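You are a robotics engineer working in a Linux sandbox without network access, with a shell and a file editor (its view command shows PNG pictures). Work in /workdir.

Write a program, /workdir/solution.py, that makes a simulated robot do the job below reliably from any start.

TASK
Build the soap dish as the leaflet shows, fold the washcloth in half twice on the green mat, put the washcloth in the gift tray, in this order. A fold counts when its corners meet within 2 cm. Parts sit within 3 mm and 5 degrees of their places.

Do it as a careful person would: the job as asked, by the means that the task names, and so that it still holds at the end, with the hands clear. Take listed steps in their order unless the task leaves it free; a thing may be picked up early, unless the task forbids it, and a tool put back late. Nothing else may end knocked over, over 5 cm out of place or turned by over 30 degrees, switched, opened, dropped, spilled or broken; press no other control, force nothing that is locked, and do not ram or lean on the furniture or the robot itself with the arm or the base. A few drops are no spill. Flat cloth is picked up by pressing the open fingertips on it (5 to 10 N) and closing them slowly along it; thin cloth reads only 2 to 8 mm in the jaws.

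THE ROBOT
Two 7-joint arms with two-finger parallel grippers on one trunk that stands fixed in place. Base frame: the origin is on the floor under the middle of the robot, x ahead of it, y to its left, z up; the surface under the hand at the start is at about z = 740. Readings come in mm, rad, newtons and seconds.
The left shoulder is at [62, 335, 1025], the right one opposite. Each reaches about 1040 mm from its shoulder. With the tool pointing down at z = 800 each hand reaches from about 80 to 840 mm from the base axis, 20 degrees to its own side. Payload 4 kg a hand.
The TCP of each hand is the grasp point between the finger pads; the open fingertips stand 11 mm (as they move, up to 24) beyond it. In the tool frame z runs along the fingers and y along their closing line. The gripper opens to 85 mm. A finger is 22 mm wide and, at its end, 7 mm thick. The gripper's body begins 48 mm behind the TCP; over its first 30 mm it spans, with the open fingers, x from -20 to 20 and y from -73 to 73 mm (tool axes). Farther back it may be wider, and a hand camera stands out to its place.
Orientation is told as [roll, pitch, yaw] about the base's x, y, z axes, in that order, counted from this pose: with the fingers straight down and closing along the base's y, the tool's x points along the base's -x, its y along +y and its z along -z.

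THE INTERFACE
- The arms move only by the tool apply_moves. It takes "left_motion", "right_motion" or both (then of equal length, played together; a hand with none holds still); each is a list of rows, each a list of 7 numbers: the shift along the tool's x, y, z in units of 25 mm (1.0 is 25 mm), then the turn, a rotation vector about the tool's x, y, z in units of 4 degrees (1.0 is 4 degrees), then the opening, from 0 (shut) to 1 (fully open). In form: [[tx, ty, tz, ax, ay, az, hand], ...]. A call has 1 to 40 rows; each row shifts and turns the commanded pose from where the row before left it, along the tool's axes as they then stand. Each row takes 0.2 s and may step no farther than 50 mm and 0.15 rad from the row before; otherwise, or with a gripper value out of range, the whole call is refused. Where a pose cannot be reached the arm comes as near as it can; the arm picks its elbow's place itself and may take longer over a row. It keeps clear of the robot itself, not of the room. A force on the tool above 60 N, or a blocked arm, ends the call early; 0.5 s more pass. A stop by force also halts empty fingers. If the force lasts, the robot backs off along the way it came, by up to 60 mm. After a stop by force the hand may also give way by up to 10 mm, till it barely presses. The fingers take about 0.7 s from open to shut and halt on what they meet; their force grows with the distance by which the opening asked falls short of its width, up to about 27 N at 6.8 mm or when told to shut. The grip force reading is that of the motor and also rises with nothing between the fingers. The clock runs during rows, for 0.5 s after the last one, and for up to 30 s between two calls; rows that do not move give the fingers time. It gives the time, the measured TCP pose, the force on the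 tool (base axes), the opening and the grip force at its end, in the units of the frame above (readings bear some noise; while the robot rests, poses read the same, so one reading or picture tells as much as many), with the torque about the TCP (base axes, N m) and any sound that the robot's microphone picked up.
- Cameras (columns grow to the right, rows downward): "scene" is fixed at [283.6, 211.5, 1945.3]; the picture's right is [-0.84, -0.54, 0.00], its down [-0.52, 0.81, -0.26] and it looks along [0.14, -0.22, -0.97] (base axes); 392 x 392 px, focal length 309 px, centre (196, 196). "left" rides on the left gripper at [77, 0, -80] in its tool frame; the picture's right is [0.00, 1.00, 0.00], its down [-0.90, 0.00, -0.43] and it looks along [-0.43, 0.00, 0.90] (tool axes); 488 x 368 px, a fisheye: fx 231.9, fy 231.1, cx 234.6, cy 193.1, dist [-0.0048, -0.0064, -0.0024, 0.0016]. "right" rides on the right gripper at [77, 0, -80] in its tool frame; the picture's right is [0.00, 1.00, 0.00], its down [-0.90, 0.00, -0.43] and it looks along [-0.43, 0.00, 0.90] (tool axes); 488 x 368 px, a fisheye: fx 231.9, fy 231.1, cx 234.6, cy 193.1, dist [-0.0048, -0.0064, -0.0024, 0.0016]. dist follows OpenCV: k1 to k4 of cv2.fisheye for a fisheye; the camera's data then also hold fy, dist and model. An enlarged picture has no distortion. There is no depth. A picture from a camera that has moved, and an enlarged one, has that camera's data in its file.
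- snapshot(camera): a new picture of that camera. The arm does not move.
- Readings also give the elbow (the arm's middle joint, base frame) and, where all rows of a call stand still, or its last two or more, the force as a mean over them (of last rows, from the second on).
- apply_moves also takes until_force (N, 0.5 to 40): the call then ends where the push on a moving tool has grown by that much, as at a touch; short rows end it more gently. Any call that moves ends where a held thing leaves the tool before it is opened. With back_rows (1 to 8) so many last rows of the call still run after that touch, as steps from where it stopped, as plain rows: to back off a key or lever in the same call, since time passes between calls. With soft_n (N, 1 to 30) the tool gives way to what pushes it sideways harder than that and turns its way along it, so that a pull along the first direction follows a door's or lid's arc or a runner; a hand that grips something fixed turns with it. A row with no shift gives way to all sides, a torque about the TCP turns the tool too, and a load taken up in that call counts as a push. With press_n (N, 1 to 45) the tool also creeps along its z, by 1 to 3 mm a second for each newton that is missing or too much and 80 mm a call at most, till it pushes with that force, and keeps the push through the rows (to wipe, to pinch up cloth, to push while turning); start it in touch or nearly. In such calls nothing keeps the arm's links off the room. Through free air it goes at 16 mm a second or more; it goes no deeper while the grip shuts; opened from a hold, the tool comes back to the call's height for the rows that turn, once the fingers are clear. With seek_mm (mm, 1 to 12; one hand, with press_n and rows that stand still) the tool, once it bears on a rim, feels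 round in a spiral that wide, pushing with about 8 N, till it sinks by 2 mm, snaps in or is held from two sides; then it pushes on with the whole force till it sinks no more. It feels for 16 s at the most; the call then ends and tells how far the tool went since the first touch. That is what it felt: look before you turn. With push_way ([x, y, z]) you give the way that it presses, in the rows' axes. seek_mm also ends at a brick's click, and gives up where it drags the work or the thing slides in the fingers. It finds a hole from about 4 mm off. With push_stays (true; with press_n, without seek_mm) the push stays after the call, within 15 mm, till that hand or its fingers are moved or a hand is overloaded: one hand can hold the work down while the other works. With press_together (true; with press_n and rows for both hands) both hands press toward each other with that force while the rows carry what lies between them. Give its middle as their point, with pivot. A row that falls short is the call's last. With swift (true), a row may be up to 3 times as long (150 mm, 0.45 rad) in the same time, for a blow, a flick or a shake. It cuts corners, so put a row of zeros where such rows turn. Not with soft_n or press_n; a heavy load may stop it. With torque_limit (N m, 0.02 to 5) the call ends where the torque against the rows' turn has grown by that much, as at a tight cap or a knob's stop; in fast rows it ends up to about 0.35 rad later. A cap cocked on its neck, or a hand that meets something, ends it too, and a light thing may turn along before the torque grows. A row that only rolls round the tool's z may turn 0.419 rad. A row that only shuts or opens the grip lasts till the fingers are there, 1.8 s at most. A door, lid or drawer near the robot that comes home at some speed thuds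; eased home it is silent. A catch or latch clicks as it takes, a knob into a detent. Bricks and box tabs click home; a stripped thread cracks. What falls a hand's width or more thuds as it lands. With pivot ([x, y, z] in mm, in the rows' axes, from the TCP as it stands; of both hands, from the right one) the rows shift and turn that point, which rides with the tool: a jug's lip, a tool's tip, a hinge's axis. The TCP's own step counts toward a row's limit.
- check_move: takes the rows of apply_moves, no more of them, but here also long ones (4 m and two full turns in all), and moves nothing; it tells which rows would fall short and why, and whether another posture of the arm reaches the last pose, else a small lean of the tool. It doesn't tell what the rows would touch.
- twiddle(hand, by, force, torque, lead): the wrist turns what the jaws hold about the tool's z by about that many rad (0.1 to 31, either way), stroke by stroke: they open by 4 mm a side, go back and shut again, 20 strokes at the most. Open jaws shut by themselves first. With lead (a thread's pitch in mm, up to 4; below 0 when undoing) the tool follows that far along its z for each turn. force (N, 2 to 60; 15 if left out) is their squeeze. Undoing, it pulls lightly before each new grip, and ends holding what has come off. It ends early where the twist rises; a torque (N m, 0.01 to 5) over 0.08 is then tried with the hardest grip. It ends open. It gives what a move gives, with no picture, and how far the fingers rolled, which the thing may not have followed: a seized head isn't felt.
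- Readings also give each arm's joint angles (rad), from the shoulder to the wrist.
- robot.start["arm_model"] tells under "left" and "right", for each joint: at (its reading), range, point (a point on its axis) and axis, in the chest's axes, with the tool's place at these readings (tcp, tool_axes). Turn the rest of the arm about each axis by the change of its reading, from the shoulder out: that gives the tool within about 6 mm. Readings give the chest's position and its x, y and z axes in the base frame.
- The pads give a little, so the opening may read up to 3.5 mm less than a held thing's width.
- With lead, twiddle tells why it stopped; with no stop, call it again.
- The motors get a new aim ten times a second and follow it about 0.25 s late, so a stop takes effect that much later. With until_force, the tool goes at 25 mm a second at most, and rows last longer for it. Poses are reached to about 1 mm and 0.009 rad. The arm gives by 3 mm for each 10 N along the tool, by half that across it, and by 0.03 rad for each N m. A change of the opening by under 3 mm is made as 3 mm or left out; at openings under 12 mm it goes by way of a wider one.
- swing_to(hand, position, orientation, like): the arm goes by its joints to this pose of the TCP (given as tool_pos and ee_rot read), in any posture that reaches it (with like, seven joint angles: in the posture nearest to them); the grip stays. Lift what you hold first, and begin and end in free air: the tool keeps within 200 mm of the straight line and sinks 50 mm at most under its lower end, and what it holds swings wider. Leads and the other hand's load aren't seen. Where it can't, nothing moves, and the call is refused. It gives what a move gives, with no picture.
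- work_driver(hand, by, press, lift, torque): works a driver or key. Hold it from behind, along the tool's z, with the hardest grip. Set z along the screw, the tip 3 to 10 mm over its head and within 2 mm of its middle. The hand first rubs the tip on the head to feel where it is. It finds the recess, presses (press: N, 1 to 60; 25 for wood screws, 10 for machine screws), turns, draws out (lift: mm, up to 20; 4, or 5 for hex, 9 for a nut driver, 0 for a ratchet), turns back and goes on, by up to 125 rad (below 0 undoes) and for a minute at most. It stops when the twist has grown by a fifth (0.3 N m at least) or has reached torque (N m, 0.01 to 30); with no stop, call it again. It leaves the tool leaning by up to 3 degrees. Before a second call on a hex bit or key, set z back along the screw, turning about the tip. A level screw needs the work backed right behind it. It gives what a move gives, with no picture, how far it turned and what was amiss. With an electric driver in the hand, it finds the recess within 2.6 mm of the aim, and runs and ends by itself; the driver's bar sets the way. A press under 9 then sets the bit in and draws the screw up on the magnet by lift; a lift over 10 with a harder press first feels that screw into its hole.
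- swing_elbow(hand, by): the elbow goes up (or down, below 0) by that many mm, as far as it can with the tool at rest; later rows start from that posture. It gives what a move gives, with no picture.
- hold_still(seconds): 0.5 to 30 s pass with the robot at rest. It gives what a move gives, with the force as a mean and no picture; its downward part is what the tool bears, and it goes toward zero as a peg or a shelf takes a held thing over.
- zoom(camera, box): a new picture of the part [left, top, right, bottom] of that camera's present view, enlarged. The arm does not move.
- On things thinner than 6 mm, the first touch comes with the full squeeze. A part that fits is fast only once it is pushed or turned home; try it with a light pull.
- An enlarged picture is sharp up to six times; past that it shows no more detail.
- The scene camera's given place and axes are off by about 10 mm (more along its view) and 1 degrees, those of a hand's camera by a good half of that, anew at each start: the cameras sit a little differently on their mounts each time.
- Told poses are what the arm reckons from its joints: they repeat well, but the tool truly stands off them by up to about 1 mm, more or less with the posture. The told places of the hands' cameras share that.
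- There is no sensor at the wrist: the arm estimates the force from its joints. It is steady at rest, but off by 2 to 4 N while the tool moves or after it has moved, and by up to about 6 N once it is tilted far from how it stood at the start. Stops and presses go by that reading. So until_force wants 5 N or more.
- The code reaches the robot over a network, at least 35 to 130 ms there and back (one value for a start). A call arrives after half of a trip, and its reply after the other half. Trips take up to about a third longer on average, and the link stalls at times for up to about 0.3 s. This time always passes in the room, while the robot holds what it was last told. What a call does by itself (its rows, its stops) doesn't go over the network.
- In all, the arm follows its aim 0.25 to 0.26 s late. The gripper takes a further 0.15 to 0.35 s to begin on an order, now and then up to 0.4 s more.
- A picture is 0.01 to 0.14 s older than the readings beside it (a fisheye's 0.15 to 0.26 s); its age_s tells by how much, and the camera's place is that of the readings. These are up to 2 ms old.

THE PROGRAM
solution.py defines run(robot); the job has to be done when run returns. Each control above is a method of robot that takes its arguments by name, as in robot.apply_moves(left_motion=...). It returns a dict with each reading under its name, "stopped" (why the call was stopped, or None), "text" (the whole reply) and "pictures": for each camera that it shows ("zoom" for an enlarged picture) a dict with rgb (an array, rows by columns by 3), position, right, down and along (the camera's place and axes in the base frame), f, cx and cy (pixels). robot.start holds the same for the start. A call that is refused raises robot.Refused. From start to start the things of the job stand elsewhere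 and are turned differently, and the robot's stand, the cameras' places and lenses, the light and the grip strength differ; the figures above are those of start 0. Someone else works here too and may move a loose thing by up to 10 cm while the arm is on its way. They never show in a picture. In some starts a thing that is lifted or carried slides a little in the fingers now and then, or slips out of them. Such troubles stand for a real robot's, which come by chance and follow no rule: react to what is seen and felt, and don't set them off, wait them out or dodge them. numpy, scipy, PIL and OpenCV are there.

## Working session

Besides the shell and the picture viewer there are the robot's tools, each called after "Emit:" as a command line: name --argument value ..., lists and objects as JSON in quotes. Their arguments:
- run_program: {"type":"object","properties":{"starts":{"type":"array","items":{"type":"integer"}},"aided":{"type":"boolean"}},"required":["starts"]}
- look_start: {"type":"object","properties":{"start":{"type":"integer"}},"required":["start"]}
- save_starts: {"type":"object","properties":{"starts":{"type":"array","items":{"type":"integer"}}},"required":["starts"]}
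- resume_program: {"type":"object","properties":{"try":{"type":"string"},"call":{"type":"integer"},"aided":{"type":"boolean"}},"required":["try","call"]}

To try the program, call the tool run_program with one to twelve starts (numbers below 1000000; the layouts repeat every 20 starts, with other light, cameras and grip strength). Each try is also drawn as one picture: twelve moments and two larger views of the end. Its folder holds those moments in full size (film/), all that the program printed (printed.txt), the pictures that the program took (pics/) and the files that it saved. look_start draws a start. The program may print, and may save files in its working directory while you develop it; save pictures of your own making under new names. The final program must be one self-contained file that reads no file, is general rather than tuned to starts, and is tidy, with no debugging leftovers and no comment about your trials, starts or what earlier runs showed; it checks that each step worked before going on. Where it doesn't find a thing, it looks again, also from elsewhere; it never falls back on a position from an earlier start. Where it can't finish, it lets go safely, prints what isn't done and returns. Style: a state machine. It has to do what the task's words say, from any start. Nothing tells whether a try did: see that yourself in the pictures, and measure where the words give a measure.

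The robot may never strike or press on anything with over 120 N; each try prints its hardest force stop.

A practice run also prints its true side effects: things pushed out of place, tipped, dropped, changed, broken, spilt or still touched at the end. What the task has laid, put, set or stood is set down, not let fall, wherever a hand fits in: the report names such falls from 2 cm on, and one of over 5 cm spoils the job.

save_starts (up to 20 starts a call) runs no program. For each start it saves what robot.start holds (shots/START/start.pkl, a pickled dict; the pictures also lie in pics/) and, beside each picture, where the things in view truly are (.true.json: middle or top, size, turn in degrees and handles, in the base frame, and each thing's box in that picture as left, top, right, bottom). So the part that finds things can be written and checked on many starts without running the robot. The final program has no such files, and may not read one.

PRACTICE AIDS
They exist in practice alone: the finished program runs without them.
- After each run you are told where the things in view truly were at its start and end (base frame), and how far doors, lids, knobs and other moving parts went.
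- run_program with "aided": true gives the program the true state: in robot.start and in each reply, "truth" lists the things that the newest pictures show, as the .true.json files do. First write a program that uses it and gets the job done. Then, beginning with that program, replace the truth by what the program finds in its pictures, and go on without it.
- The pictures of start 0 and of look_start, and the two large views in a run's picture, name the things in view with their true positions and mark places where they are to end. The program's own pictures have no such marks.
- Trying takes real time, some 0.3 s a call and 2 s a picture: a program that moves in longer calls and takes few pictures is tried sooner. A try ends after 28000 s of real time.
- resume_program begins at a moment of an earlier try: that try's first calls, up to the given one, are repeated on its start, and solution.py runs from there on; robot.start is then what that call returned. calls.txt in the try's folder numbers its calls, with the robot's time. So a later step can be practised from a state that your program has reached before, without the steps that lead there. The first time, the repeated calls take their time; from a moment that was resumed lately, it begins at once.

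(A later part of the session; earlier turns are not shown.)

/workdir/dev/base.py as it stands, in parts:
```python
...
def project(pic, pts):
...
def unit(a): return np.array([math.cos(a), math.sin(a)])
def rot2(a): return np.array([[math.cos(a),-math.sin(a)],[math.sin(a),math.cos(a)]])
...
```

View /workdir/v/a.png

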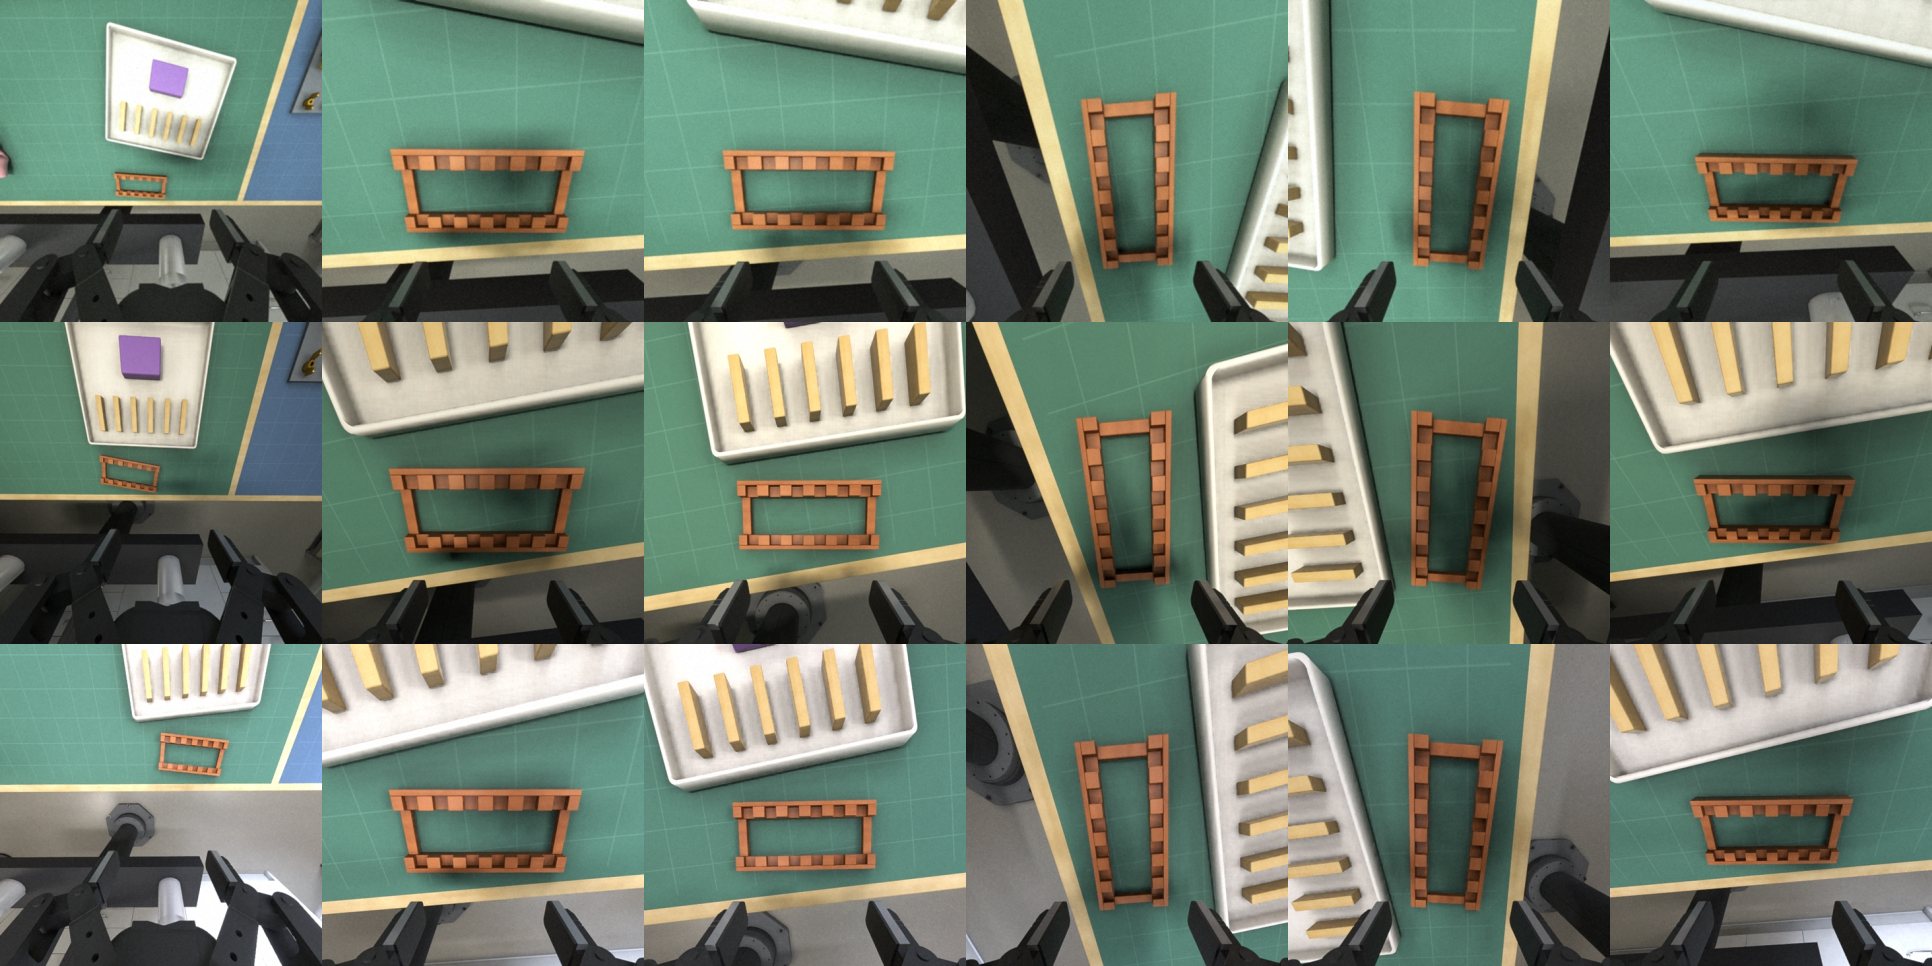

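```bash
cd /workdir && cat > dev/colstat.py <<'EOF'
import pickle,json,sys,numpy as np,cv2,math,glob
sys.path.insert(0,'dev'); from base import project,unit,rot2
def samp(pic,pts):
    uv=project(pic,np.array(pts)); H,W=pic['rgb'].shape[:2]
    ok=(uv[:,0]>20)&(uv[:,0]<W-20)&(uv[:,1]>5)&(uv[:,1]<H*0.62)
    if ok.sum()<2: return None
    im=cv2.blur(pic['rgb'],(2,2))
    c=im[uv[ok,1].astype(int),uv[ok,0].astype(int)].astype(float)+1
    return np.median(np.c_[np.log(c[:,0]/c[:,1]),np.log(c[:,2]/c[:,1]),c[:,1]],0)
def stats(pic,T):
    o={}
    for t in T:
        n=t['name']
        if n=='soap dish frame':
            R=rot2(math.radians(t['yaw'])); o['frame']=samp(pic,[[*(t['centre'][:2]+R@[u,v]),757] for u in range(-70,71,10) for v in(-30,30)])
        if 'soap bar' in n:
            R=rot2(math.radians(t['yaw'])); o['soap']=samp(pic,[[*(t['centre'][:2]+R@[u,v]),770] for u in (-15,0,15) for v in(-10,10)])
        if n=='gift tray' and 'top' in t:
            R=rot2(math.radians(t['yaw'])); o['tray']=samp(pic,[[*(t['top'][:2]+R@[u,v]),745] for u in range(-110,111,20) for v in(-80,-40,40,80)])
        if n=='green mat':
            o['mat']=samp(pic,[[t['top'][0]+u,t['top'][1]+v,740] for u in range(-340,0,30) for v in range(-440,440,40)])
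        if n=='washcloth':
            o['cloth']=samp(pic,[[t['centre'][0]+u,t['centre'][1]+v,765] for u in (-20,0,20) for v in (-20,0,20)])
    o['slat']=samp(pic,[[*(t['centre'][:2]+unit(math.radians(t['yaw']))*u),763] for t in T if t['name']=='wooden slat' for u in(-15,0,15)] or [[0,0,0]])
    return o
def show(tag,o):
    m=o.get('mat')
    if m is None: return
    print(tag,'mat %.2f %.2f %3d'%tuple(m),' | '.join('%s %.2f %.2f %3d'%(k,*(v-[m[0],m[1],0])) for k,v in o.items() if v is not None and k!='mat'))
for k in range(20):
    s=pickle.load(open(f'shots/{k}/start.pkl','rb'))
    T=[]
    for c in('left','right','scene'): T+=json.load(open(f'shots/{k}/pics/000_{c}.true.json'))['things']
    for c in('left','right'): show(f'{k:2d}{c[0]}',stats(s['pictures'][c],T))
for f in sorted(glob.glob('runs/011*/data.pkl')):
    d=pickle.load(open(f,'rb'))
    for n in('surveyz','frame1','tray'): show(f[9:17]+n[:3],stats(d['pics'][n],d['truth']))
EOF
python3 dev/colstat.py
```

```text
 0l mat -0.38 -0.13 170 frame 0.81 -0.30 135 | cloth 0.64 0.15 187 | tray 0.38 0.11 255
 0r mat -0.40 -0.11 147 frame 0.73 -0.20 129 | cloth 0.68 0.17 143 | tray 0.40 0.09 220 | slat 0.43 -0.13 225
 1l mat -0.31 -0.20 168 frame 0.63 -0.20 157 | soap 0.65 0.63 140 | cloth 0.69 0.15 143 | tray 0.39 0.12 221 | slat 0.39 -0.06 222
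 1r mat -0.41 -0.16 167 frame 0.52 -0.10 147 | soap 0.67 0.63 140 | tray 0.41 0.10 235 | slat 0.47 -0.13 226
 2l mat -0.37 -0.15 162 frame 0.29 -0.09 138 | soap 0.61 0.54 158 | cloth 0.64 0.16 172 | tray 0.40 0.11 236 | slat 0.45 -0.01 165
 2r mat -0.42 -0.10 169 frame 0.76 -0.24 155 | cloth 0.66 0.17 189 | tray 0.42 0.10 254 | slat 0.44 -0.15 238
 3l mat -0.38 -0.17 145 frame 0.81 -0.31 106 | soap 0.67 0.62 140 | cloth 0.68 0.16 131 | tray 0.38 0.13 172 | slat 0.60 -0.34  91
 3r mat -0.35 -0.18 188 frame 0.70 -0.18 170 | cloth 0.64 0.16 162 | tray 0.35 0.18 256 | slat 0.35 0.03 256
 4l mat -0.33 -0.15 201 frame 0.68 -0.25 151 | cloth 0.54 0.16 181 | tray 0.36 0.10 239 | slat 0.51 -0.28 130
 4r mat -0.28 -0.18 195 frame 0.67 -0.23 166 | cloth 0.38 0.15 231 | tray 0.30 0.12 253 | slat 0.29 0.05 253
 5l mat -0.35 -0.14 200 frame 0.68 -0.27 152 | soap 0.49 0.32 211 | cloth 0.55 0.16 197 | tray 0.32 0.14 251
 5r mat -0.32 -0.13 182 frame 0.66 -0.23 171 | soap 0.56 0.39 199 | cloth 0.53 0.16 201 | tray 0.32 0.13 255
 6l mat -0.33 -0.14 149 frame 0.74 -0.20 122 | soap 0.65 0.58 149 | cloth 0.70 0.17 116 | tray 0.41 0.10 216 | slat 0.41 -0.14 236
 6r mat -0.36 -0.12 138 frame 0.13 -0.02 106 | cloth 0.71 0.16  96 | tray 0.42 0.09 214 | slat 0.44 -0.09 212
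 7l mat -0.40 -0.16 118 frame 0.61 -0.15 106 | soap 0.66 0.61 118 | cloth 0.70 0.16 143 | tray 0.43 0.14 179 | slat 0.50 -0.14 169
 7r mat -0.38 -0.17 138 frame 0.79 -0.23 117 | soap 0.65 0.61 140 | cloth 0.71 0.16 127 | tray 0.42 0.12 209 | slat 0.48 -0.02 175
 8l mat -0.33 -0.17 164 frame 0.81 -0.26 118 | cloth 0.61 0.17 192 | tray 0.37 0.07 241 | slat 0.47 -0.21 195
 8r mat -0.36 -0.16 132 frame 0.87 -0.33 101 | soap 0.68 0.64 126 | tray 0.43 0.11 207 | slat 0.51 -0.18 183
 9l mat -0.35 -0.20 162 frame 0.77 -0.21 136 | soap 0.65 0.63 152 | cloth 0.70 0.17 158 | tray 0.40 0.10 216 | slat 0.48 -0.16 219
 9r mat -0.37 -0.19 134 frame 0.84 -0.28 107 | soap 0.69 0.65 127 | tray 0.42 0.11 202 | slat 0.52 -0.20 194
10l mat -0.35 -0.10 172 frame 0.77 -0.28 128 | tray 0.41 -0.03 206 | slat 0.49 -0.22 126
10r mat -0.36 -0.10 203 frame 0.76 -0.25 159 | cloth 0.46 0.14 226 | tray 0.36 0.10 256 | slat 0.36 -0.02 256
11l mat -0.37 -0.06 149 frame 0.77 -0.31 122 | soap 0.63 0.52 143 | cloth 0.71 0.18 108 | tray 0.39 0.07 217 | slat 0.54 -0.29 110
11r mat -0.45 -0.06 174 frame 0.79 -0.24 145 | soap 0.63 0.45 172 | cloth 0.70 0.17 149 | tray 0.43 0.06 254 | slat 0.44 -0.11 256
12l mat -0.37 -0.10 162 frame 0.70 -0.25 133 | soap 0.57 0.47 178 | cloth 0.67 0.16 142 | tray 0.36 0.11 245 | slat 0.38 -0.08 219
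12r mat -0.35 -0.17 153 frame 0.81 -0.29 116 | soap 0.64 0.58 149 | cloth 0.69 0.16 152 | tray 0.40 0.09 229 | slat 0.45 -0.19 231
13l mat -0.45 -0.08 168 frame 0.78 -0.24 122 | soap 0.65 0.57 156 | cloth 0.68 0.17 185 | tray 0.43 0.08 233 | slat 0.51 -0.24 181
13r mat -0.42 -0.10 139 frame 0.87 -0.30 101 | soap 0.67 0.61 132 | tray 0.42 0.10 223 | slat 0.53 -0.19 152
14l mat -0.35 -0.15 156 frame 0.74 -0.30 114 | soap 0.65 0.58 155 | cloth 0.63 0.18 181 | tray 0.35 0.17 234
14r mat -0.35 -0.17 147 frame 0.82 -0.29 130 | soap 0.67 0.60 154 | cloth 0.66 0.18 170 | tray 0.37 0.16 250 | slat 0.42 -0.13 236
15l mat -0.33 -0.10 134 frame 0.80 -0.22  96 | soap 0.67 0.62 121 | cloth 0.70 0.17 115 | tray 0.45 0.07 164 | slat 0.54 -0.28 136
15r mat -0.39 -0.10 125 frame 0.35 -0.07  92 | soap 0.68 0.63 119 | cloth 0.73 0.18 115 | tray 0.42 0.08 186 | slat 0.52 -0.20 196
16l mat -0.34 -0.12 154 frame 0.70 -0.25 130 | tray 0.35 0.10 234 | slat 0.57 -0.30 115
16r mat -0.34 -0.11 159 frame 0.76 -0.25 150 | cloth 0.63 0.16 185 | tray 0.36 0.10 248 | slat 0.35 -0.02 251
17l mat -0.35 -0.14 168 frame 0.84 -0.33  98 | cloth 0.64 0.17 161 | tray 0.44 -0.08 176 | slat 0.54 -0.29 125
17r mat -0.32 -0.15 161 frame 0.81 -0.26 108 | cloth 0.59 0.17 196 | tray 0.39 0.08 236 | slat 0.37 -0.14 244
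18l mat -0.47 -0.04 171 frame 0.73 -0.22 155 | soap 0.64 0.46 169 | cloth 0.70 0.16 151 | tray 0.47 -0.02 214 | slat 0.50 -0.22 205
18r mat -0.39 -0.08 143 frame 0.83 -0.23 110 | soap 0.68 0.61 137 | tray 0.42 0.07 203 | slat 0.48 -0.10 212
19l mat -0.45 -0.07 163 frame 0.73 -0.26 108 | tray 0.39 0.07 256 | slat 0.47 -0.19 195
19r mat -0.36 -0.14 156 frame 0.78 -0.23 121 | cloth 0.68 0.16 129 | tray 0.41 0.08 226 | slat 0.43 -0.12 239
start0/dsur mat -0.41 -0.12 119 frame 0.85 -0.26  91 | soap 0.61 0.50 122 | tray 0.43 0.09 178 | slat 0.54 -0.20 184
start0/dfra mat -0.34 -0.12  99 frame 0.81 -0.31  83 | tray 0.37 0.07 137 | slat 0.49 -0.23 157
start0/dtra mat 0.01 -0.07  99 soap 0.26 0.59  84 | tray 0.01 0.05 139 | slat 0.13 -0.29 134
start1/dsur mat -0.41 -0.16 165 frame 0.81 -0.29 114 | soap 0.63 0.59 153 | tray 0.41 0.11 244 | slat 0.48 -0.08 205
start1/dfra mat -0.40 -0.16 162 frame 0.84 -0.33 121 | tray 0.40 0.07 214
start1/dtra mat -0.01 -0.12 151 soap 0.25 0.54 121 | tray 0.01 0.05 185 | slat 0.14 -0.27 190
start10/sur mat -0.38 -0.10 169 frame 0.82 -0.28 139 | tray 0.41 0.06 230 | slat 0.39 -0.19 252
start10/fra mat 0.01 -0.08 143 frame 0.54 -0.41  77 | tray 0.03 0.04 182 | slat 0.15 -0.27 213
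start10/tra mat 0.03 -0.04 132 soap 0.26 0.54 113 | tray 0.01 0.02 179 | slat 0.14 -0.34 171
start2/dsur mat -0.44 -0.11 142 frame 0.86 -0.27  99 | soap 0.67 0.62 135 | tray 0.43 0.10 213 | slat 0.43 0.08 213
start2/dfra mat -0.42 -0.11 126 frame 0.82 -0.26 107 | tray 0.42 0.07 198 | slat 0.41 0.09 181
start2/dtra mat -0.04 -0.09 114 frame 0.13 -0.20 162 | soap 0.31 0.70  78 | tray 0.02 0.08 172 | slat 0.13 -0.20 167
start3/dsur mat -0.37 -0.19 130 frame 0.85 -0.27  95 | soap 0.68 0.65 115 | tray 0.42 0.10 189 | slat 0.51 -0.13 187
start3/dfra mat 0.00 -0.19 148 frame 0.73 -0.72  52 | tray 0.05 0.08 210 | slat 0.17 -0.26 215
start3/dtra mat 0.03 -0.13 122 soap 0.25 0.54 101 | tray 0.01 0.04 143 | slat 0.14 -0.30 150
start4/dsur mat -0.31 -0.18 151 frame 0.83 -0.31 112 | tray 0.39 0.10 224 | slat 0.41 -0.18 232
start4/dfra mat -0.30 -0.19 158 frame 0.78 -0.22 123 | tray 0.40 0.08 217 | slat 0.42 -0.22 229
start4/dtra mat 0.07 -0.14 150 soap 0.25 0.54 121 | tray 0.02 0.06 176 | slat 0.15 -0.31 182
```

```bash
mkdir -p /workdir/src && cd /workdir && cat > src/s10_head.py <<'EOF'
"""Builds the soap dish, folds the washcloth in half twice and lays it in the gift tray.

Lengths are mm and angles rad, in the robot's base frame.
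A pose is [x, y, z, roll, pitch, yaw].
"""
import itertools
import math

import cv2
import numpy as np
from scipy import ndimage
from scipy.optimize import least_squares
from scipy.spatial.transform import Rotation

PI = math.pi


# ---------------------------------------------------------------- geometry

def pose(x, y, z, yaw=0.0, pitch=0.0, roll=0.0):
    return np.array([x, y, z, roll, pitch, yaw], float)


def raised(place, height):
    return place + pose(0, 0, height)


def axes_of(place):
    """The axes of a thing at this pose, as columns."""
    return Rotation.from_euler('xyz', place[3:]).as_matrix()


def tool_axes(place):
    """The axes of a tool at this pose, as columns."""
    return axes_of(place) * [-1, 1, -1]


def unit(angle):
    return np.array([math.cos(angle), math.sin(angle)])


def heading(vector):
    return math.atan2(vector[1], vector[0])


def wrap(angle, period=2 * PI):
    return (angle + period / 2) % period - period / 2


def turned(vector, angle):
    c, s = unit(angle)
    return np.asarray(vector) @ np.array([[c, s], [-s, c]])


def length(vector):
    return np.linalg.norm(vector, axis=-1)

EOF
cat > src/s20_vision.py <<'EOF'

# ---------------------------------------------------------------- pictures

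def tints(rgb):
    """Redness and blueness against green; neither changes in shade."""
    logs = np.log(np.asarray(rgb, np.float32) + 3)
    return logs[..., 0] - logs[..., 1], logs[..., 2] - logs[..., 1]


def is_green(rgb):
    red, blue = tints(rgb)
    return (red < -0.15) & (blue < 0.1)


def is_brown(rgb):
    red, blue = tints(rgb)
    return (red > 0.26) & (blue < -0.15)


def is_tan(rgb):
    red, blue = tints(rgb)
    return (red > -0.02) & (red < 0.28) & (red - blue > 0.28) & (blue < -0.17)


def is_violet(rgb):
    red, blue = tints(rgb)
    return (red > 0.08) & (blue > 0.2)


def is_pink(rgb):
    red, blue = tints(rgb)
    return (red > 0.12) & (blue > -0.13) & (blue < 0.7 * red) & (rgb[..., 0] > 40)


def is_white(rgb):
    red, blue = tints(rgb)
    return (red > -0.12) & (red < 0.13) & (abs(blue + 0.04) < 0.14) & (rgb[..., 1] > 60)


class View:
    """An enlarged picture and its camera. mount is the camera's true shift and turn from its told place."""

    def __init__(self, picture, mount):
        self.rgb = cv2.GaussianBlur(picture['rgb'].astype(np.float32), (0, 0), 0.6)
        self.focal = picture['f']
        self.centre = np.array([picture['cx'], picture['cy']]) - 0.5
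        self.told_eye = np.array(picture['position'], float)
        self.told_axes = np.column_stack([picture['right'], picture['down'], picture['along']])
        self.remount(mount)

    def remount(self, mount):
        self.eye = self.told_eye + self.told_axes @ mount[:3]
        self.axes = self.told_axes @ Rotation.from_rotvec(mount[3:]).as_matrix()

    def project(self, points):
        local = (points - self.eye) @ self.axes
        return self.centre + self.focal * local[..., :2] / np.maximum(local[..., 2:], 1.0)

    def colours(self, pixels):
        """The colours at these pixels; black outside the picture."""
        grid = pixels.astype(np.float32)
        return cv2.remap(self.rgb, grid[..., 0], grid[..., 1], cv2.INTER_LINEAR)


# ---------------------------------------------------------------- fitting shapes to pictures

class Shape:
    """A rigid thing made of boxes, each given by two opposite corners, with a test for its colour."""

    def __init__(self, boxes, colour, backing, spacing=2.0):
        boxes = np.sort(np.array(boxes, float), axis=1)
        self.low, self.high = boxes[:, 0], boxes[:, 1]
        self.colour, self.backing = colour, backing
        points, ways = [], []
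        for box, axis in itertools.product(boxes, range(3)):
            count = max(1, round((box[1, axis] - box[0, axis]) / spacing))
            steps = box[0, axis] + (np.arange(count) + 0.5) / count * (box[1, axis] - box[0, axis])
            for one, other in itertools.product(box[:, (axis + 1) % 3], box[:, (axis + 2) % 3]):
                edge = np.column_stack([steps, np.full(count, one), np.full(count, other)])
                points.append(np.roll(edge, axis, axis=1))
                ways.append(np.tile(np.eye(3)[axis], (count, 1)))
        self.points, self.ways = np.concatenate(points), np.concatenate(ways)

    def meets(self, eye, points):
        """Which rays from the eye through the points meet the shape, in its own axes."""
        rays = (points - eye)[:, None, :]
        rays = np.where(abs(rays) < 1e-9, 1e-9, rays)
        first, second = (self.low - eye) / rays, (self.high - eye) / rays
        enter, leave = np.minimum(first, second).max(2), np.maximum(first, second).min(2)
        return ((enter < leave) & (leave > 0)).any(1)

    def outline(self, view, place):
        """Points on the outline as the view sees it, and the outward ways there, in the shape's axes."""
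        eye = (view.eye - place[:3]) @ axes_of(place)
        outward = np.cross(self.ways, self.points - eye)
        outward /= length(outward)[:, None] + 1e-9
        before, after = (self.meets(eye, self.points + step * outward) for step in (-0.2, 0.2))
        points, outward = self.points[before != after], (outward * np.where(before, 1, -1)[:, None])[before != after]
        plain = self.meets(eye, points - 1.5 * outward) & ~self.meets(eye, points + 1.5 * outward)
        return points[plain], outward[plain]


def placed(points, place):
    return points @ axes_of(place).T + place[:3]


def find_edges(view, shape, place, reach):
    """Pairs the shape's outline with the edges of its colour that lie within reach.

    Gives the outline's points, the edges' pixels, the outward ways in the picture (mm per pixel long)
    and the share of the outline that was paired.
    """
    points, outward = shape.outline(view, place)
    if len(points) == 0:
        return points, points[:, :2], points[:, :2], 0.0
    pixels = view.project(placed(points, place))
    ways = view.project(placed(points + outward, place)) - pixels
    scale = length(ways) + 1e-9
    ways /= scale[:, None]
    margin = 3
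    half = int(np.clip(reach * np.median(scale), 2, 60)) + margin
    steps = np.arange(-half, half + 1)
    strips = view.colours(pixels[:, None] + steps[None, :, None] * ways[:, None])
    inside, outside = shape.colour(strips), shape.backing(strips)
    red, blue = tints(strips)
    change = np.hypot(red[:, 4:] - red[:, :-4], blue[:, 4:] - blue[:, :-4])[:, 1:-1]
    middle = steps[margin:-margin]
    score = inside[:, :-2 * margin] * outside[:, 2 * margin:] * change * (1 - 0.5 * abs(middle) / half)
    best = score.argmax(1)
    rows = np.arange(len(points))
    found = score[rows, best] > 0.08
    window = best[:, None] + np.arange(2 * margin + 1)
    near = np.stack([red, blue], -1)[rows[:, None], window]
    contrast = near[:, 0] - near[:, -1]
    share = ((near - near[:, -1:]) @ contrast[:, :, None])[..., 0] / (length(contrast)[:, None] ** 2 + 1e-9)
    offset = middle[best] - margin - 0.5 + np.clip(share, 0, 1).sum(1)
    edges = pixels + offset[:, None] * ways
    return points[found], edges[found], (ways / scale[:, None])[found], found.mean()


def misfit(view, place, pairs):
    """How far each paired point of an outline lies from its edge, in mm."""
    points, edges, ways = pairs[:3]
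    return ((view.project(placed(points, place)) - edges) * ways).sum(1)

EOF
cat > dev/fitframe.py <<'EOF'
import pickle,sys,glob
exec(open('src/s10_head.py').read()); exec(open('src/s20_vision.py').read())
def frame_shape(q):
    L,Wd,H,wall,inner,floor,tooth,b0,b1,bh=q
    bx=[]
    for s in(-1,1):
        bx.append([[-L,s*wall,0],[L,s*Wd,H]]); bx.append([[-L,s*inner,0],[L,s*wall,floor]])
        for u in range(-52,53,26): bx.append([[u-tooth,s*inner,floor],[u+tooth,s*wall,H]])
        for e in(-1,1): bx.append([[e*(78-tooth),s*inner,floor],[e*L,s*wall,H]])
        bx.append([[s*b0,-inner,0],[s*b1,inner,bh]])
    return Shape(bx,is_brown,is_green)
q0=np.array([81,39,17,34,22,10,6.5,66,76,10.])
def draw(view,shape,place,name):
    im=cv2.resize(view.rgb[...,::-1].clip(0,255).astype(np.uint8),None,fx=3,fy=3,interpolation=cv2.INTER_CUBIC)
    p,_=shape.outline(view,place)
    for u in view.project(placed(p,place)): cv2.circle(im,(int((u[0]*3+1)*8),int((u[1]*3+1)*8)),10,(0,255,255),-1,cv2.LINE_AA,3)
    cv2.imwrite(name,im)
if __name__=='__main__':
  for f in sorted(glob.glob('runs/011*/data.pkl')):
    d=pickle.load(open(f,'rb')); t=[t for t in d['truth'] if t['name']=='soap dish frame'][0]
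    views=[View(d['pics'][f'frame{i}'],np.zeros(6)) for i in range(5)]
    x=np.r_[t['centre'][:2],740,math.radians(t['yaw']),np.zeros(6),q0]
    for it,reach in enumerate((9,6,4,2,1.5,1,1)):
        sh=frame_shape(x[10:]); pl=pose(*x[:4])
        for v in views: v.remount(x[4:10])
        pairs=[find_edges(v,sh,pl,reach) for v in views]
        # shape parameters: derivative of sample points
        idx=[np.array([np.argmin(length(sh.points-p)) for p in pr[0]]) for pr in pairs]
        J=[]
        for k in range(10):
            q=x[10:].copy(); q[k]+=0.003; s2=frame_shape(q); J.append((s2.points-sh.points)/0.003 if len(s2.points)==len(sh.points) else 0*sh.points)
        J=np.array(J); qb=x[10:].copy()
        def res(x):
            out=[]; pts=sh.points+np.tensordot(x[10:]-qb,J,1)
            for v,pr,i in zip(views,pairs,idx):
                v.remount(x[4:10]); out.append(misfit(v,pose(*x[:4]),(pts[i],pr[1],pr[2])))
            return np.concatenate(out+[x[4:7]/20,x[7:10]*5,(x[10:]-q0)*(50 if it<3 else 0.3),[(x[2]-740)*0.5]])
        r=least_squares(res,x,loss='soft_l1',f_scale=max(0.2,reach/5),x_scale=np.r_[1,1,1,.01,1,1,1,.01,.01,.01,np.ones(10)]); x=r.x
    np.set_printoptions(precision=2,suppress=True,linewidth=200)
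    print(f[9:16],'err',x[:2]-t['centre'][:2],'z %.2f'%x[2],'%.2f'%(math.degrees(x[3])-t['yaw']),'mount',x[4:7],np.degrees(x[7:10]),'mad %.3f'%np.median(abs(r.fun)),np.array([p[3] for p in pairs]))
    print('   ',x[10:])
  draw(views[2],frame_shape(x[10:]),pose(*x[:4]),'v/a.png')
EOF
time python3 dev/fitframe.py
```

```text
start0/ err [-0.35 -1.45] z 741.50 0.60 mount [ -0.81  -0.2  -13.56] [-0.1   0.09  0.1 ] mad 0.146 [0.96 0.98 0.98 1.   0.94]
    [81.13 39.2  17.   34.07 22.26 10.    6.5  69.83 79.72  7.67]
start1/ err [ 0.63 -0.28] z 742.13 -0.80 mount [-4.03 -2.02 -3.4 ] [ 0.59 -0.02  0.54] mad 0.176 [0.98 0.98 0.99 0.98 0.98]
    [80.72 38.96 17.   33.47 22.23 10.    6.5  69.77 79.22  7.99]
start10 err [-0.44 -0.75] z 741.00 -0.99 mount [-1.74  0.35 -3.79] [0.45 0.12 1.62] mad 0.191 [0.99 0.98 1.   0.99 0.9 ]
    [81.04 39.19 17.   34.42 22.31 10.    6.5  69.85 79.79  7.19]
start2/ err [ 0.71 -0.94] z 743.72 0.16 mount [ 2.64 -4.64 -4.8 ] [-0.29  0.59  0.34] mad 0.118 [0.8  0.85 0.83 0.85 0.78]
    [79.62 38.4  17.   31.84 21.97 10.    6.5  68.79 78.21  7.65]
start3/ err [ 0.42 -0.11] z 742.02 0.13 mount [-3.43  1.12 -3.6 ] [ 0.79  0.22 -0.21] mad 0.184 [0.98 0.97 0.98 0.99 0.85]
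    [80.78 39.11 17.   37.59 22.31 10.    6.5  69.82 79.37  7.79]
start4/ err [ 0.11 -0.67] z 743.68 -4.52 mount [-0.07 -0.99 -4.22] [-0.1  -1.08  3.9 ] mad 0.180 [0.99 0.98 0.99 0.99 0.92]
    [81.88 39.63 17.   37.9  22.59 10.    6.5  70.72 79.71  9.41]
real	0m12.682s
user	0m18.302s
sys	0m0.097s
```

```bash
cd /workdir && cat > dev/fitframe2.py <<'EOF'
import sys; sys.path.insert(0,'dev')
from fitframe import *
np.set_printoptions(precision=2,suppress=True,linewidth=200)
q=np.array([81,39,17.2,34,22.2,10.2,6.6,69.9,79.5,7.9])
V=[];PL=[];tag=[]
sh=frame_shape(q)
for f in sorted(glob.glob('runs/011*/data.pkl')):
    d=pickle.load(open(f,'rb')); t=[t for t in d['truth'] if t['name']=='soap dish frame'][0]
    for i in range(5):
        v=View(d['pics'][f'frame{i}'],np.zeros(6)); pl=pose(*t['centre'][:2],740,math.radians(t['yaw']))
        for reach in (9,6,4,2,1.5,1):
            pr=find_edges(v,sh,pl,reach)
            pl=least_squares(lambda x: np.r_[misfit(v,x,pr),x[3:5]*(10 if reach>3 else 0.1)],pl,loss='soft_l1',f_scale=max(.2,reach/5),x_scale=[1,1,1,.01,.01,.01]).x
        V.append(v);PL.append(pl);tag.append((f[9:16],i,t))
for it in range(4):
    sh=frame_shape(q); pairs=[find_edges(v,sh,pl,1) for v,pl in zip(V,PL)]
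    idx=[np.array([np.argmin(length(sh.points-p)) for p in pr[0]]) for pr in pairs]
    J=[]
    for k in range(10):
        for e in (1e-4,-1e-4):
            q2=q.copy(); q2[k]+=e; s2=frame_shape(q2)
            if len(s2.points)==len(sh.points): J.append((s2.points-sh.points)/e); break
        else: J.append(0*sh.points)
    J=np.array(J)
    def res(x):
        pts=sh.points+np.tensordot(x[:10],J,1)
        return np.concatenate([misfit(v,x[10+6*k:16+6*k],(pts[i],pr[1],pr[2])) for k,(v,pr,i) in enumerate(zip(V,pairs,idx))]+[x[:10]*np.r_[300,np.full(9,.3)]])
    r=least_squares(res,np.r_[np.zeros(10),np.ravel(PL)],loss='soft_l1',f_scale=0.15,x_scale=np.r_[np.ones(10),[1,1,1,.01,.01,.01]*len(V)],max_nfev=6)
    q=q+r.x[:10]; PL=r.x[10:].reshape(-1,6); print(q,np.median(abs(r.fun)))
for (n,i,t),pl,v,pr in zip(tag,PL,V,pairs): print(n,i,pl[:2]-t['centre'][:2],'%.1f'%pl[2],np.degrees(pl[3:])-[0,0,t['yaw']],'%.3f'%np.median(abs(misfit(v,pl,pr))))
draw(V[7],frame_shape(q),PL[7],'v/a.png')
EOF
time python3 dev/fitframe2.py
```

```text
[81.   39.12 15.41 32.44 22.14  8.    6.57 69.34 79.16  7.03] 0.10268420877593065
[81.   39.15 15.01 30.52 22.12  7.52  6.54 69.19 79.02  6.95] 0.10087834839709962
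[81.   39.16 14.91 28.7  22.12  7.43  6.53 69.16 78.99  6.94] 0.1017088983811889
[81.   39.16 14.88 26.98 22.12  7.4   6.54 69.15 78.98  6.93] 0.10156551660530995
start0/ 0 [-5.54 -0.92] 732.1 [ 1.13 -0.2   0.74] 0.105
start0/ 1 [-1.59 -1.2 ] 730.9 [ 1.81 -0.59  0.53] 0.181
start0/ 2 [-1.02 -5.48] 730.5 [ 0.15 -0.37  0.88] 0.080
start0/ 3 [-0.27  2.55] 731.0 [-0.35  0.15  0.54] 0.070
start0/ 4 [-8.07  0.55] 731.8 [ 0.75 -0.28  0.98] 0.138
start1/ 0 [-4.45 -3.62] 742.1 [ 0.27  0.17 -0.32] 0.106
start1/ 1 [-4.28 -3.57] 741.6 [-1.98  0.02 -0.29] 0.148
start1/ 2 [ 3.75 -5.47] 741.6 [-0.16 -0.74 -0.28] 0.068
start1/ 3 [-3.19  4.41] 741.3 [-0.09  0.43 -0.24] 0.075
start1/ 4 [-5.34 -3.54] 742.4 [ 0.33  0.14 -0.44] 0.186
start10 0 [-2.76 -0.94] 740.5 [0.85 0.17 0.5 ] 0.099
start10 1 [-2.34 -0.67] 739.0 [1.25 0.05 0.56] 0.137
start10 2 [-0.4  -2.84] 739.8 [-0.21 -0.38  0.42] 0.068
start10 3 [-0.74  1.46] 739.2 [0.23 0.1  0.52] 0.064
start10 4 [-3.86  0.27] 740.4 [0.58 0.09 1.06] 0.164
start2/ 0 [-5.39  3.35] 740.8 [1.45 0.15 0.41] 0.086
start2/ 1 [-4.08  3.82] 738.7 [0.27 0.22 0.35] 0.061
start2/ 2 [-3.93 -6.33] 739.4 [-0.24  0.25  0.29] 0.059
start2/ 3 [4.64 5.01] 739.8 [ 0.69 -0.21  0.29] 0.068
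start2/ 4 [-6.4   3.84] 740.7 [1.69 0.47 0.05] 0.145
start3/ 0 [-2.44 -2.4 ] 741.7 [0.88 0.03 0.1 ] 0.127
start3/ 1 [-2.32 -2.24] 740.2 [ 1.22 -0.13  0.06] 0.107
start3/ 2 [ 2.57 -3.4 ] 740.1 [ 0.09 -0.31 -0.18] 0.073
start3/ 3 [-2.1   2.87] 740.4 [ 0.27  0.25 -0.37] 0.081
start3/ 4 [-4.4  -2.12] 740.7 [0.95 0.02 0.15] 0.199
start4/ 0 [-1.31 -0.97] 744.6 [ 1.8  -0.54 -0.17] 0.098
start4/ 1 [-1.03 -2.35] 744.2 [ 1.98 -0.65 -0.4 ] 0.130
start4/ 2 [ 1.07 -2.66] 744.2 [ 0.12  0.38 -0.4 ] 0.079
start4/ 3 [-1.03  1.2 ] 744.0 [ 0.36 -0.93 -0.71] 0.078
start4/ 4 [-1.73 -0.66] 744.5 [ 1.37 -0.21 -0.14] 0.156
real	0m18.683s
user	0m24.021s
sys	0m0.485s
```

View /workdir/v/a.png

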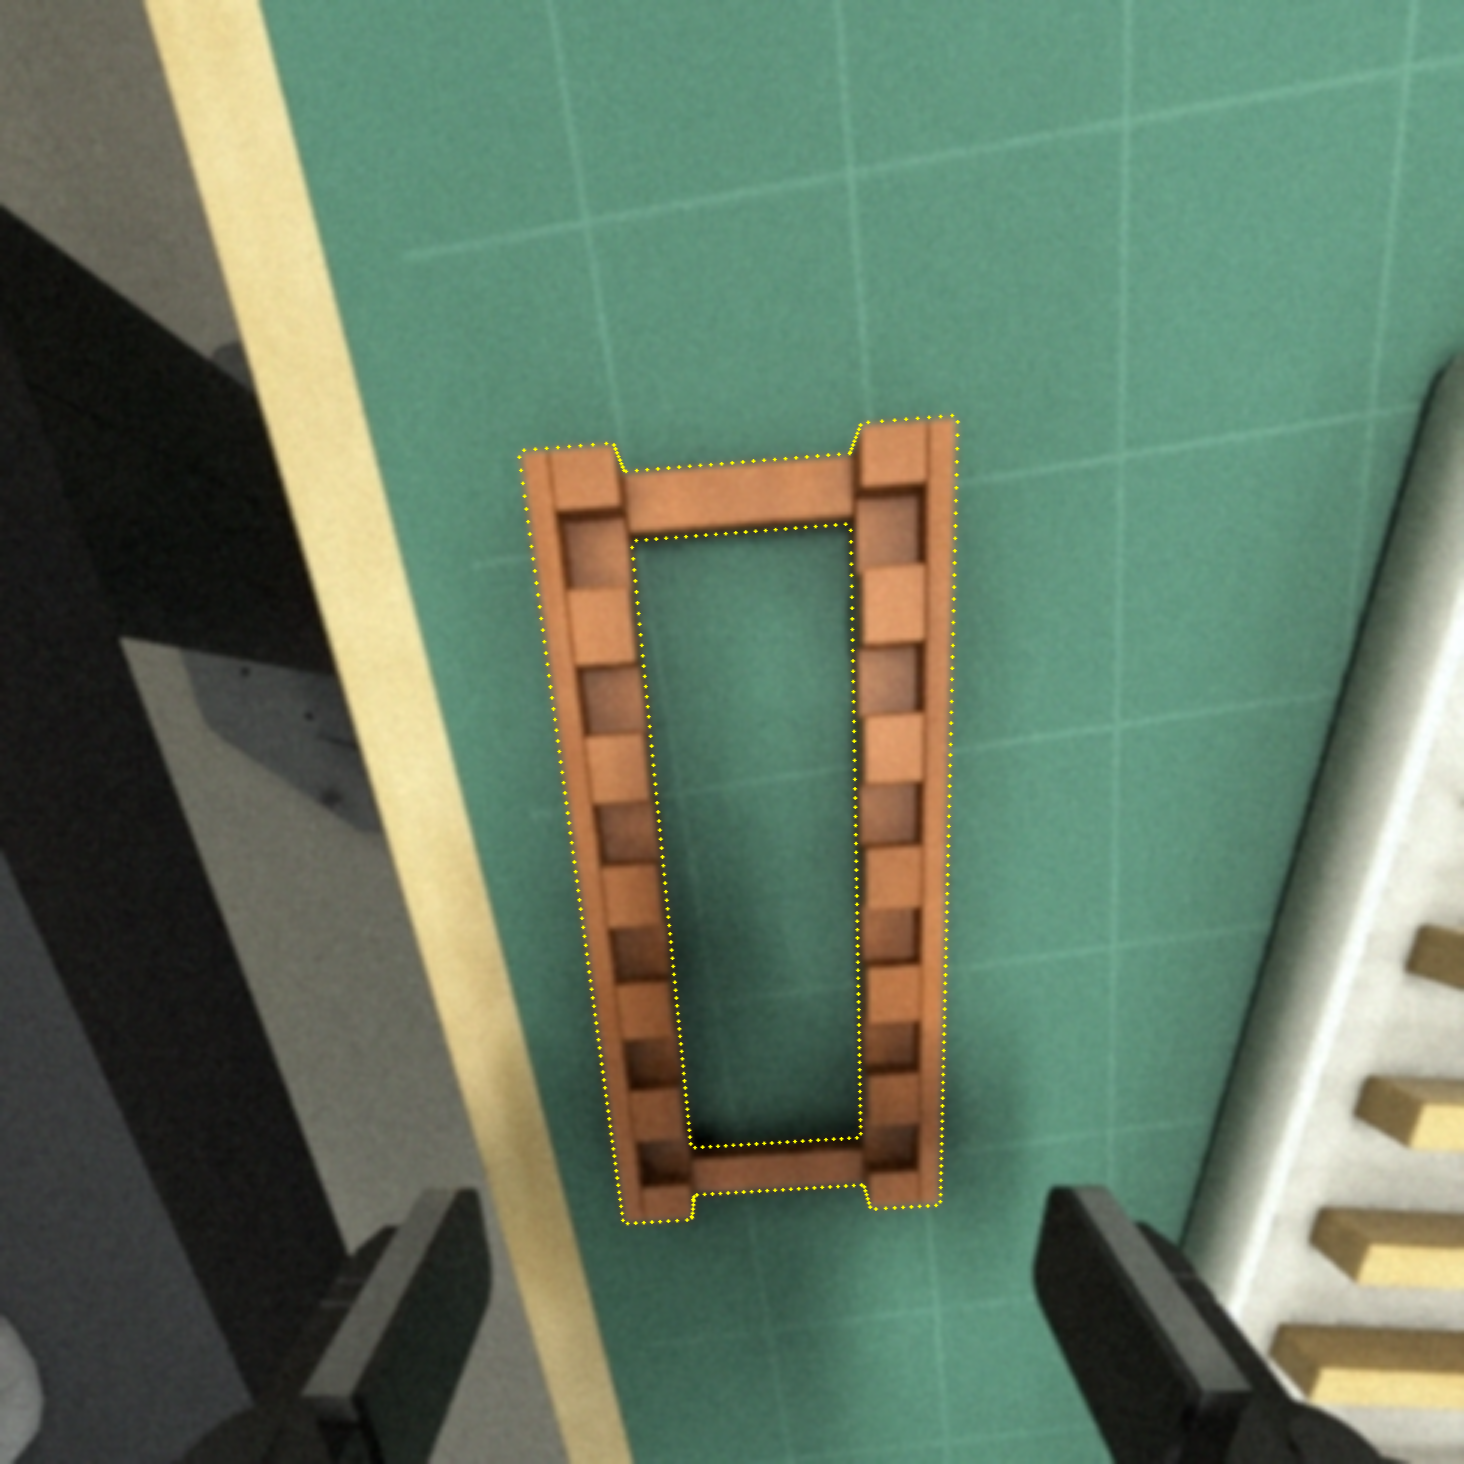

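```bash
cd /workdir && python3 - <<'EOF'
s=open('src/s20_vision.py').read()
s=s.replace("""        self.points, self.ways = np.concatenate(points), np.concatenate(ways)
""","""        points, ways = np.concatenate(points), np.concatenate(ways)
        lit = points[:, 2] > self.low[:, 2].min() + foot
        self.points, self.ways = points[lit], ways[lit]
""").replace("spacing=2.0):","foot=-1.0, spacing=2.0):")
s=s.replace("near = np.stack([red, blue], -1)[rows[:, None], window]","near = strips[rows[:, None], window]\n    near = near - near.mean(-1, keepdims=True) if MODE==1 else near if MODE==2 else np.stack([red, blue], -1)[rows[:, None], window]")
open('src/s20_vision.py','w').write(s)
s=open('dev/fitframe.py').read()
s=s.replace("is_brown,is_green)","is_brown,is_green,5)").replace("import pickle,sys,glob","import pickle,sys,glob,os\nMODE=int(os.environ.get('MODE',0))")
open('dev/fitframe.py','w').write(s)
EOF
sed -i 's/\[x\[:10\]\*np.r_\[300,np.full(9,.3)\]\]/[(x[:10]+q-q0)*np.r_[300,.3,.3,300,np.full(6,.3)]]/; s/^for (n,i,t),pl,v,pr in zip(tag,PL,V,pairs)/for (n,i,t),pl,v,pr in list(zip(tag,PL,V,pairs))[:10]/' dev/fitframe2.py
for m in 0 1 2; do MODE=$m python3 dev/fitframe2.py | tail -n +4; done
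```

```text
[81.   39.23 17.32 34.   21.96 10.02  6.55 66.92 79.16  9.15] 0.05844687712247633
start0/ 0 [-5.75 -0.73] 729.3 [ 0.09 -0.47  0.77] 0.076
start0/ 1 [-1.89 -1.15] 728.7 [ 0.19 -0.56  0.53] 0.071
start0/ 2 [-1.02 -5.51] 727.9 [ 0.17 -0.52  0.87] 0.043
start0/ 3 [-0.3   2.59] 728.4 [-0.46  0.25  0.52] 0.042
start0/ 4 [-8.14  0.53] 729.4 [ 0.01 -0.28  0.74] 0.079
start1/ 0 [-4.57 -3.53] 739.2 [-0.26  0.07 -0.31] 0.069
start1/ 1 [-4.24 -3.48] 738.9 [ 0.04 -0.09 -0.24] 0.202
start1/ 2 [ 3.64 -5.55] 739.0 [-0.63 -0.89 -0.29] 0.039
start1/ 3 [-3.11  4.49] 738.6 [ 0.17  0.46 -0.24] 0.044
start1/ 4 [-5.05 -3.61] 740.1 [-0.33  0.06 -0.43] 0.079
[81.   39.03 16.77 34.   22.23 10.02  6.21 66.   79.08  8.61] 0.036812152787967574
start0/ 0 [-5.72 -0.78] 729.4 [ 0.11 -0.43  0.76] 0.044
start0/ 1 [-1.77 -1.23] 728.4 [ 0.11 -0.5   0.54] 0.040
start0/ 2 [-0.99 -5.61] 728.1 [ 0.32 -0.36  0.87] 0.024
start0/ 3 [-0.24  2.57] 728.6 [-0.47  0.33  0.53] 0.024
start0/ 4 [-8.23  0.54] 729.6 [-0.33 -0.3   0.77] 0.042
start1/ 0 [-4.59 -3.56] 739.4 [-0.34  0.12 -0.3 ] 0.042
start1/ 1 [-4.24 -3.51] 739.1 [-0.17 -0.04 -0.25] 0.120
start1/ 2 [ 3.69 -5.61] 739.2 [-0.43 -0.7  -0.29] 0.024
start1/ 3 [-3.11  4.49] 738.9 [ 0.11  0.56 -0.23] 0.024
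start1/ 4 [-5.21 -3.58] 740.3 [-0.56  0.07 -0.43] 0.049
[81.   38.95 16.92 34.   22.41 10.49  6.08 66.   79.06  8.68] 0.044365820110405525
start0/ 0 [-5.71 -0.8 ] 729.3 [ 0.25 -0.45  0.74] 0.066
start0/ 1 [-1.7  -1.28] 728.1 [ 0.07 -0.53  0.5 ] 0.047
start0/ 2 [-0.98 -5.69] 727.8 [ 0.27 -0.36  0.87] 0.034
start0/ 3 [-0.22  2.56] 728.4 [-0.5   0.4   0.52] 0.036
start0/ 4 [-8.25  0.52] 729.5 [-0.26 -0.29  0.76] 0.046
start1/ 0 [-4.61 -3.56] 739.3 [-0.25  0.1  -0.32] 0.069
start1/ 1 [-4.18 -3.63] 739.1 [-0.76  0.15 -0.3 ] 0.037
start1/ 2 [ 3.69 -5.67] 738.9 [-0.4  -0.66 -0.29] 0.039
start1/ 3 [-3.13  4.47] 738.7 [ 0.06  0.68 -0.24] 0.033
start1/ 4 [-5.24 -3.57] 740.2 [-0.47  0.06 -0.45] 0.060
```

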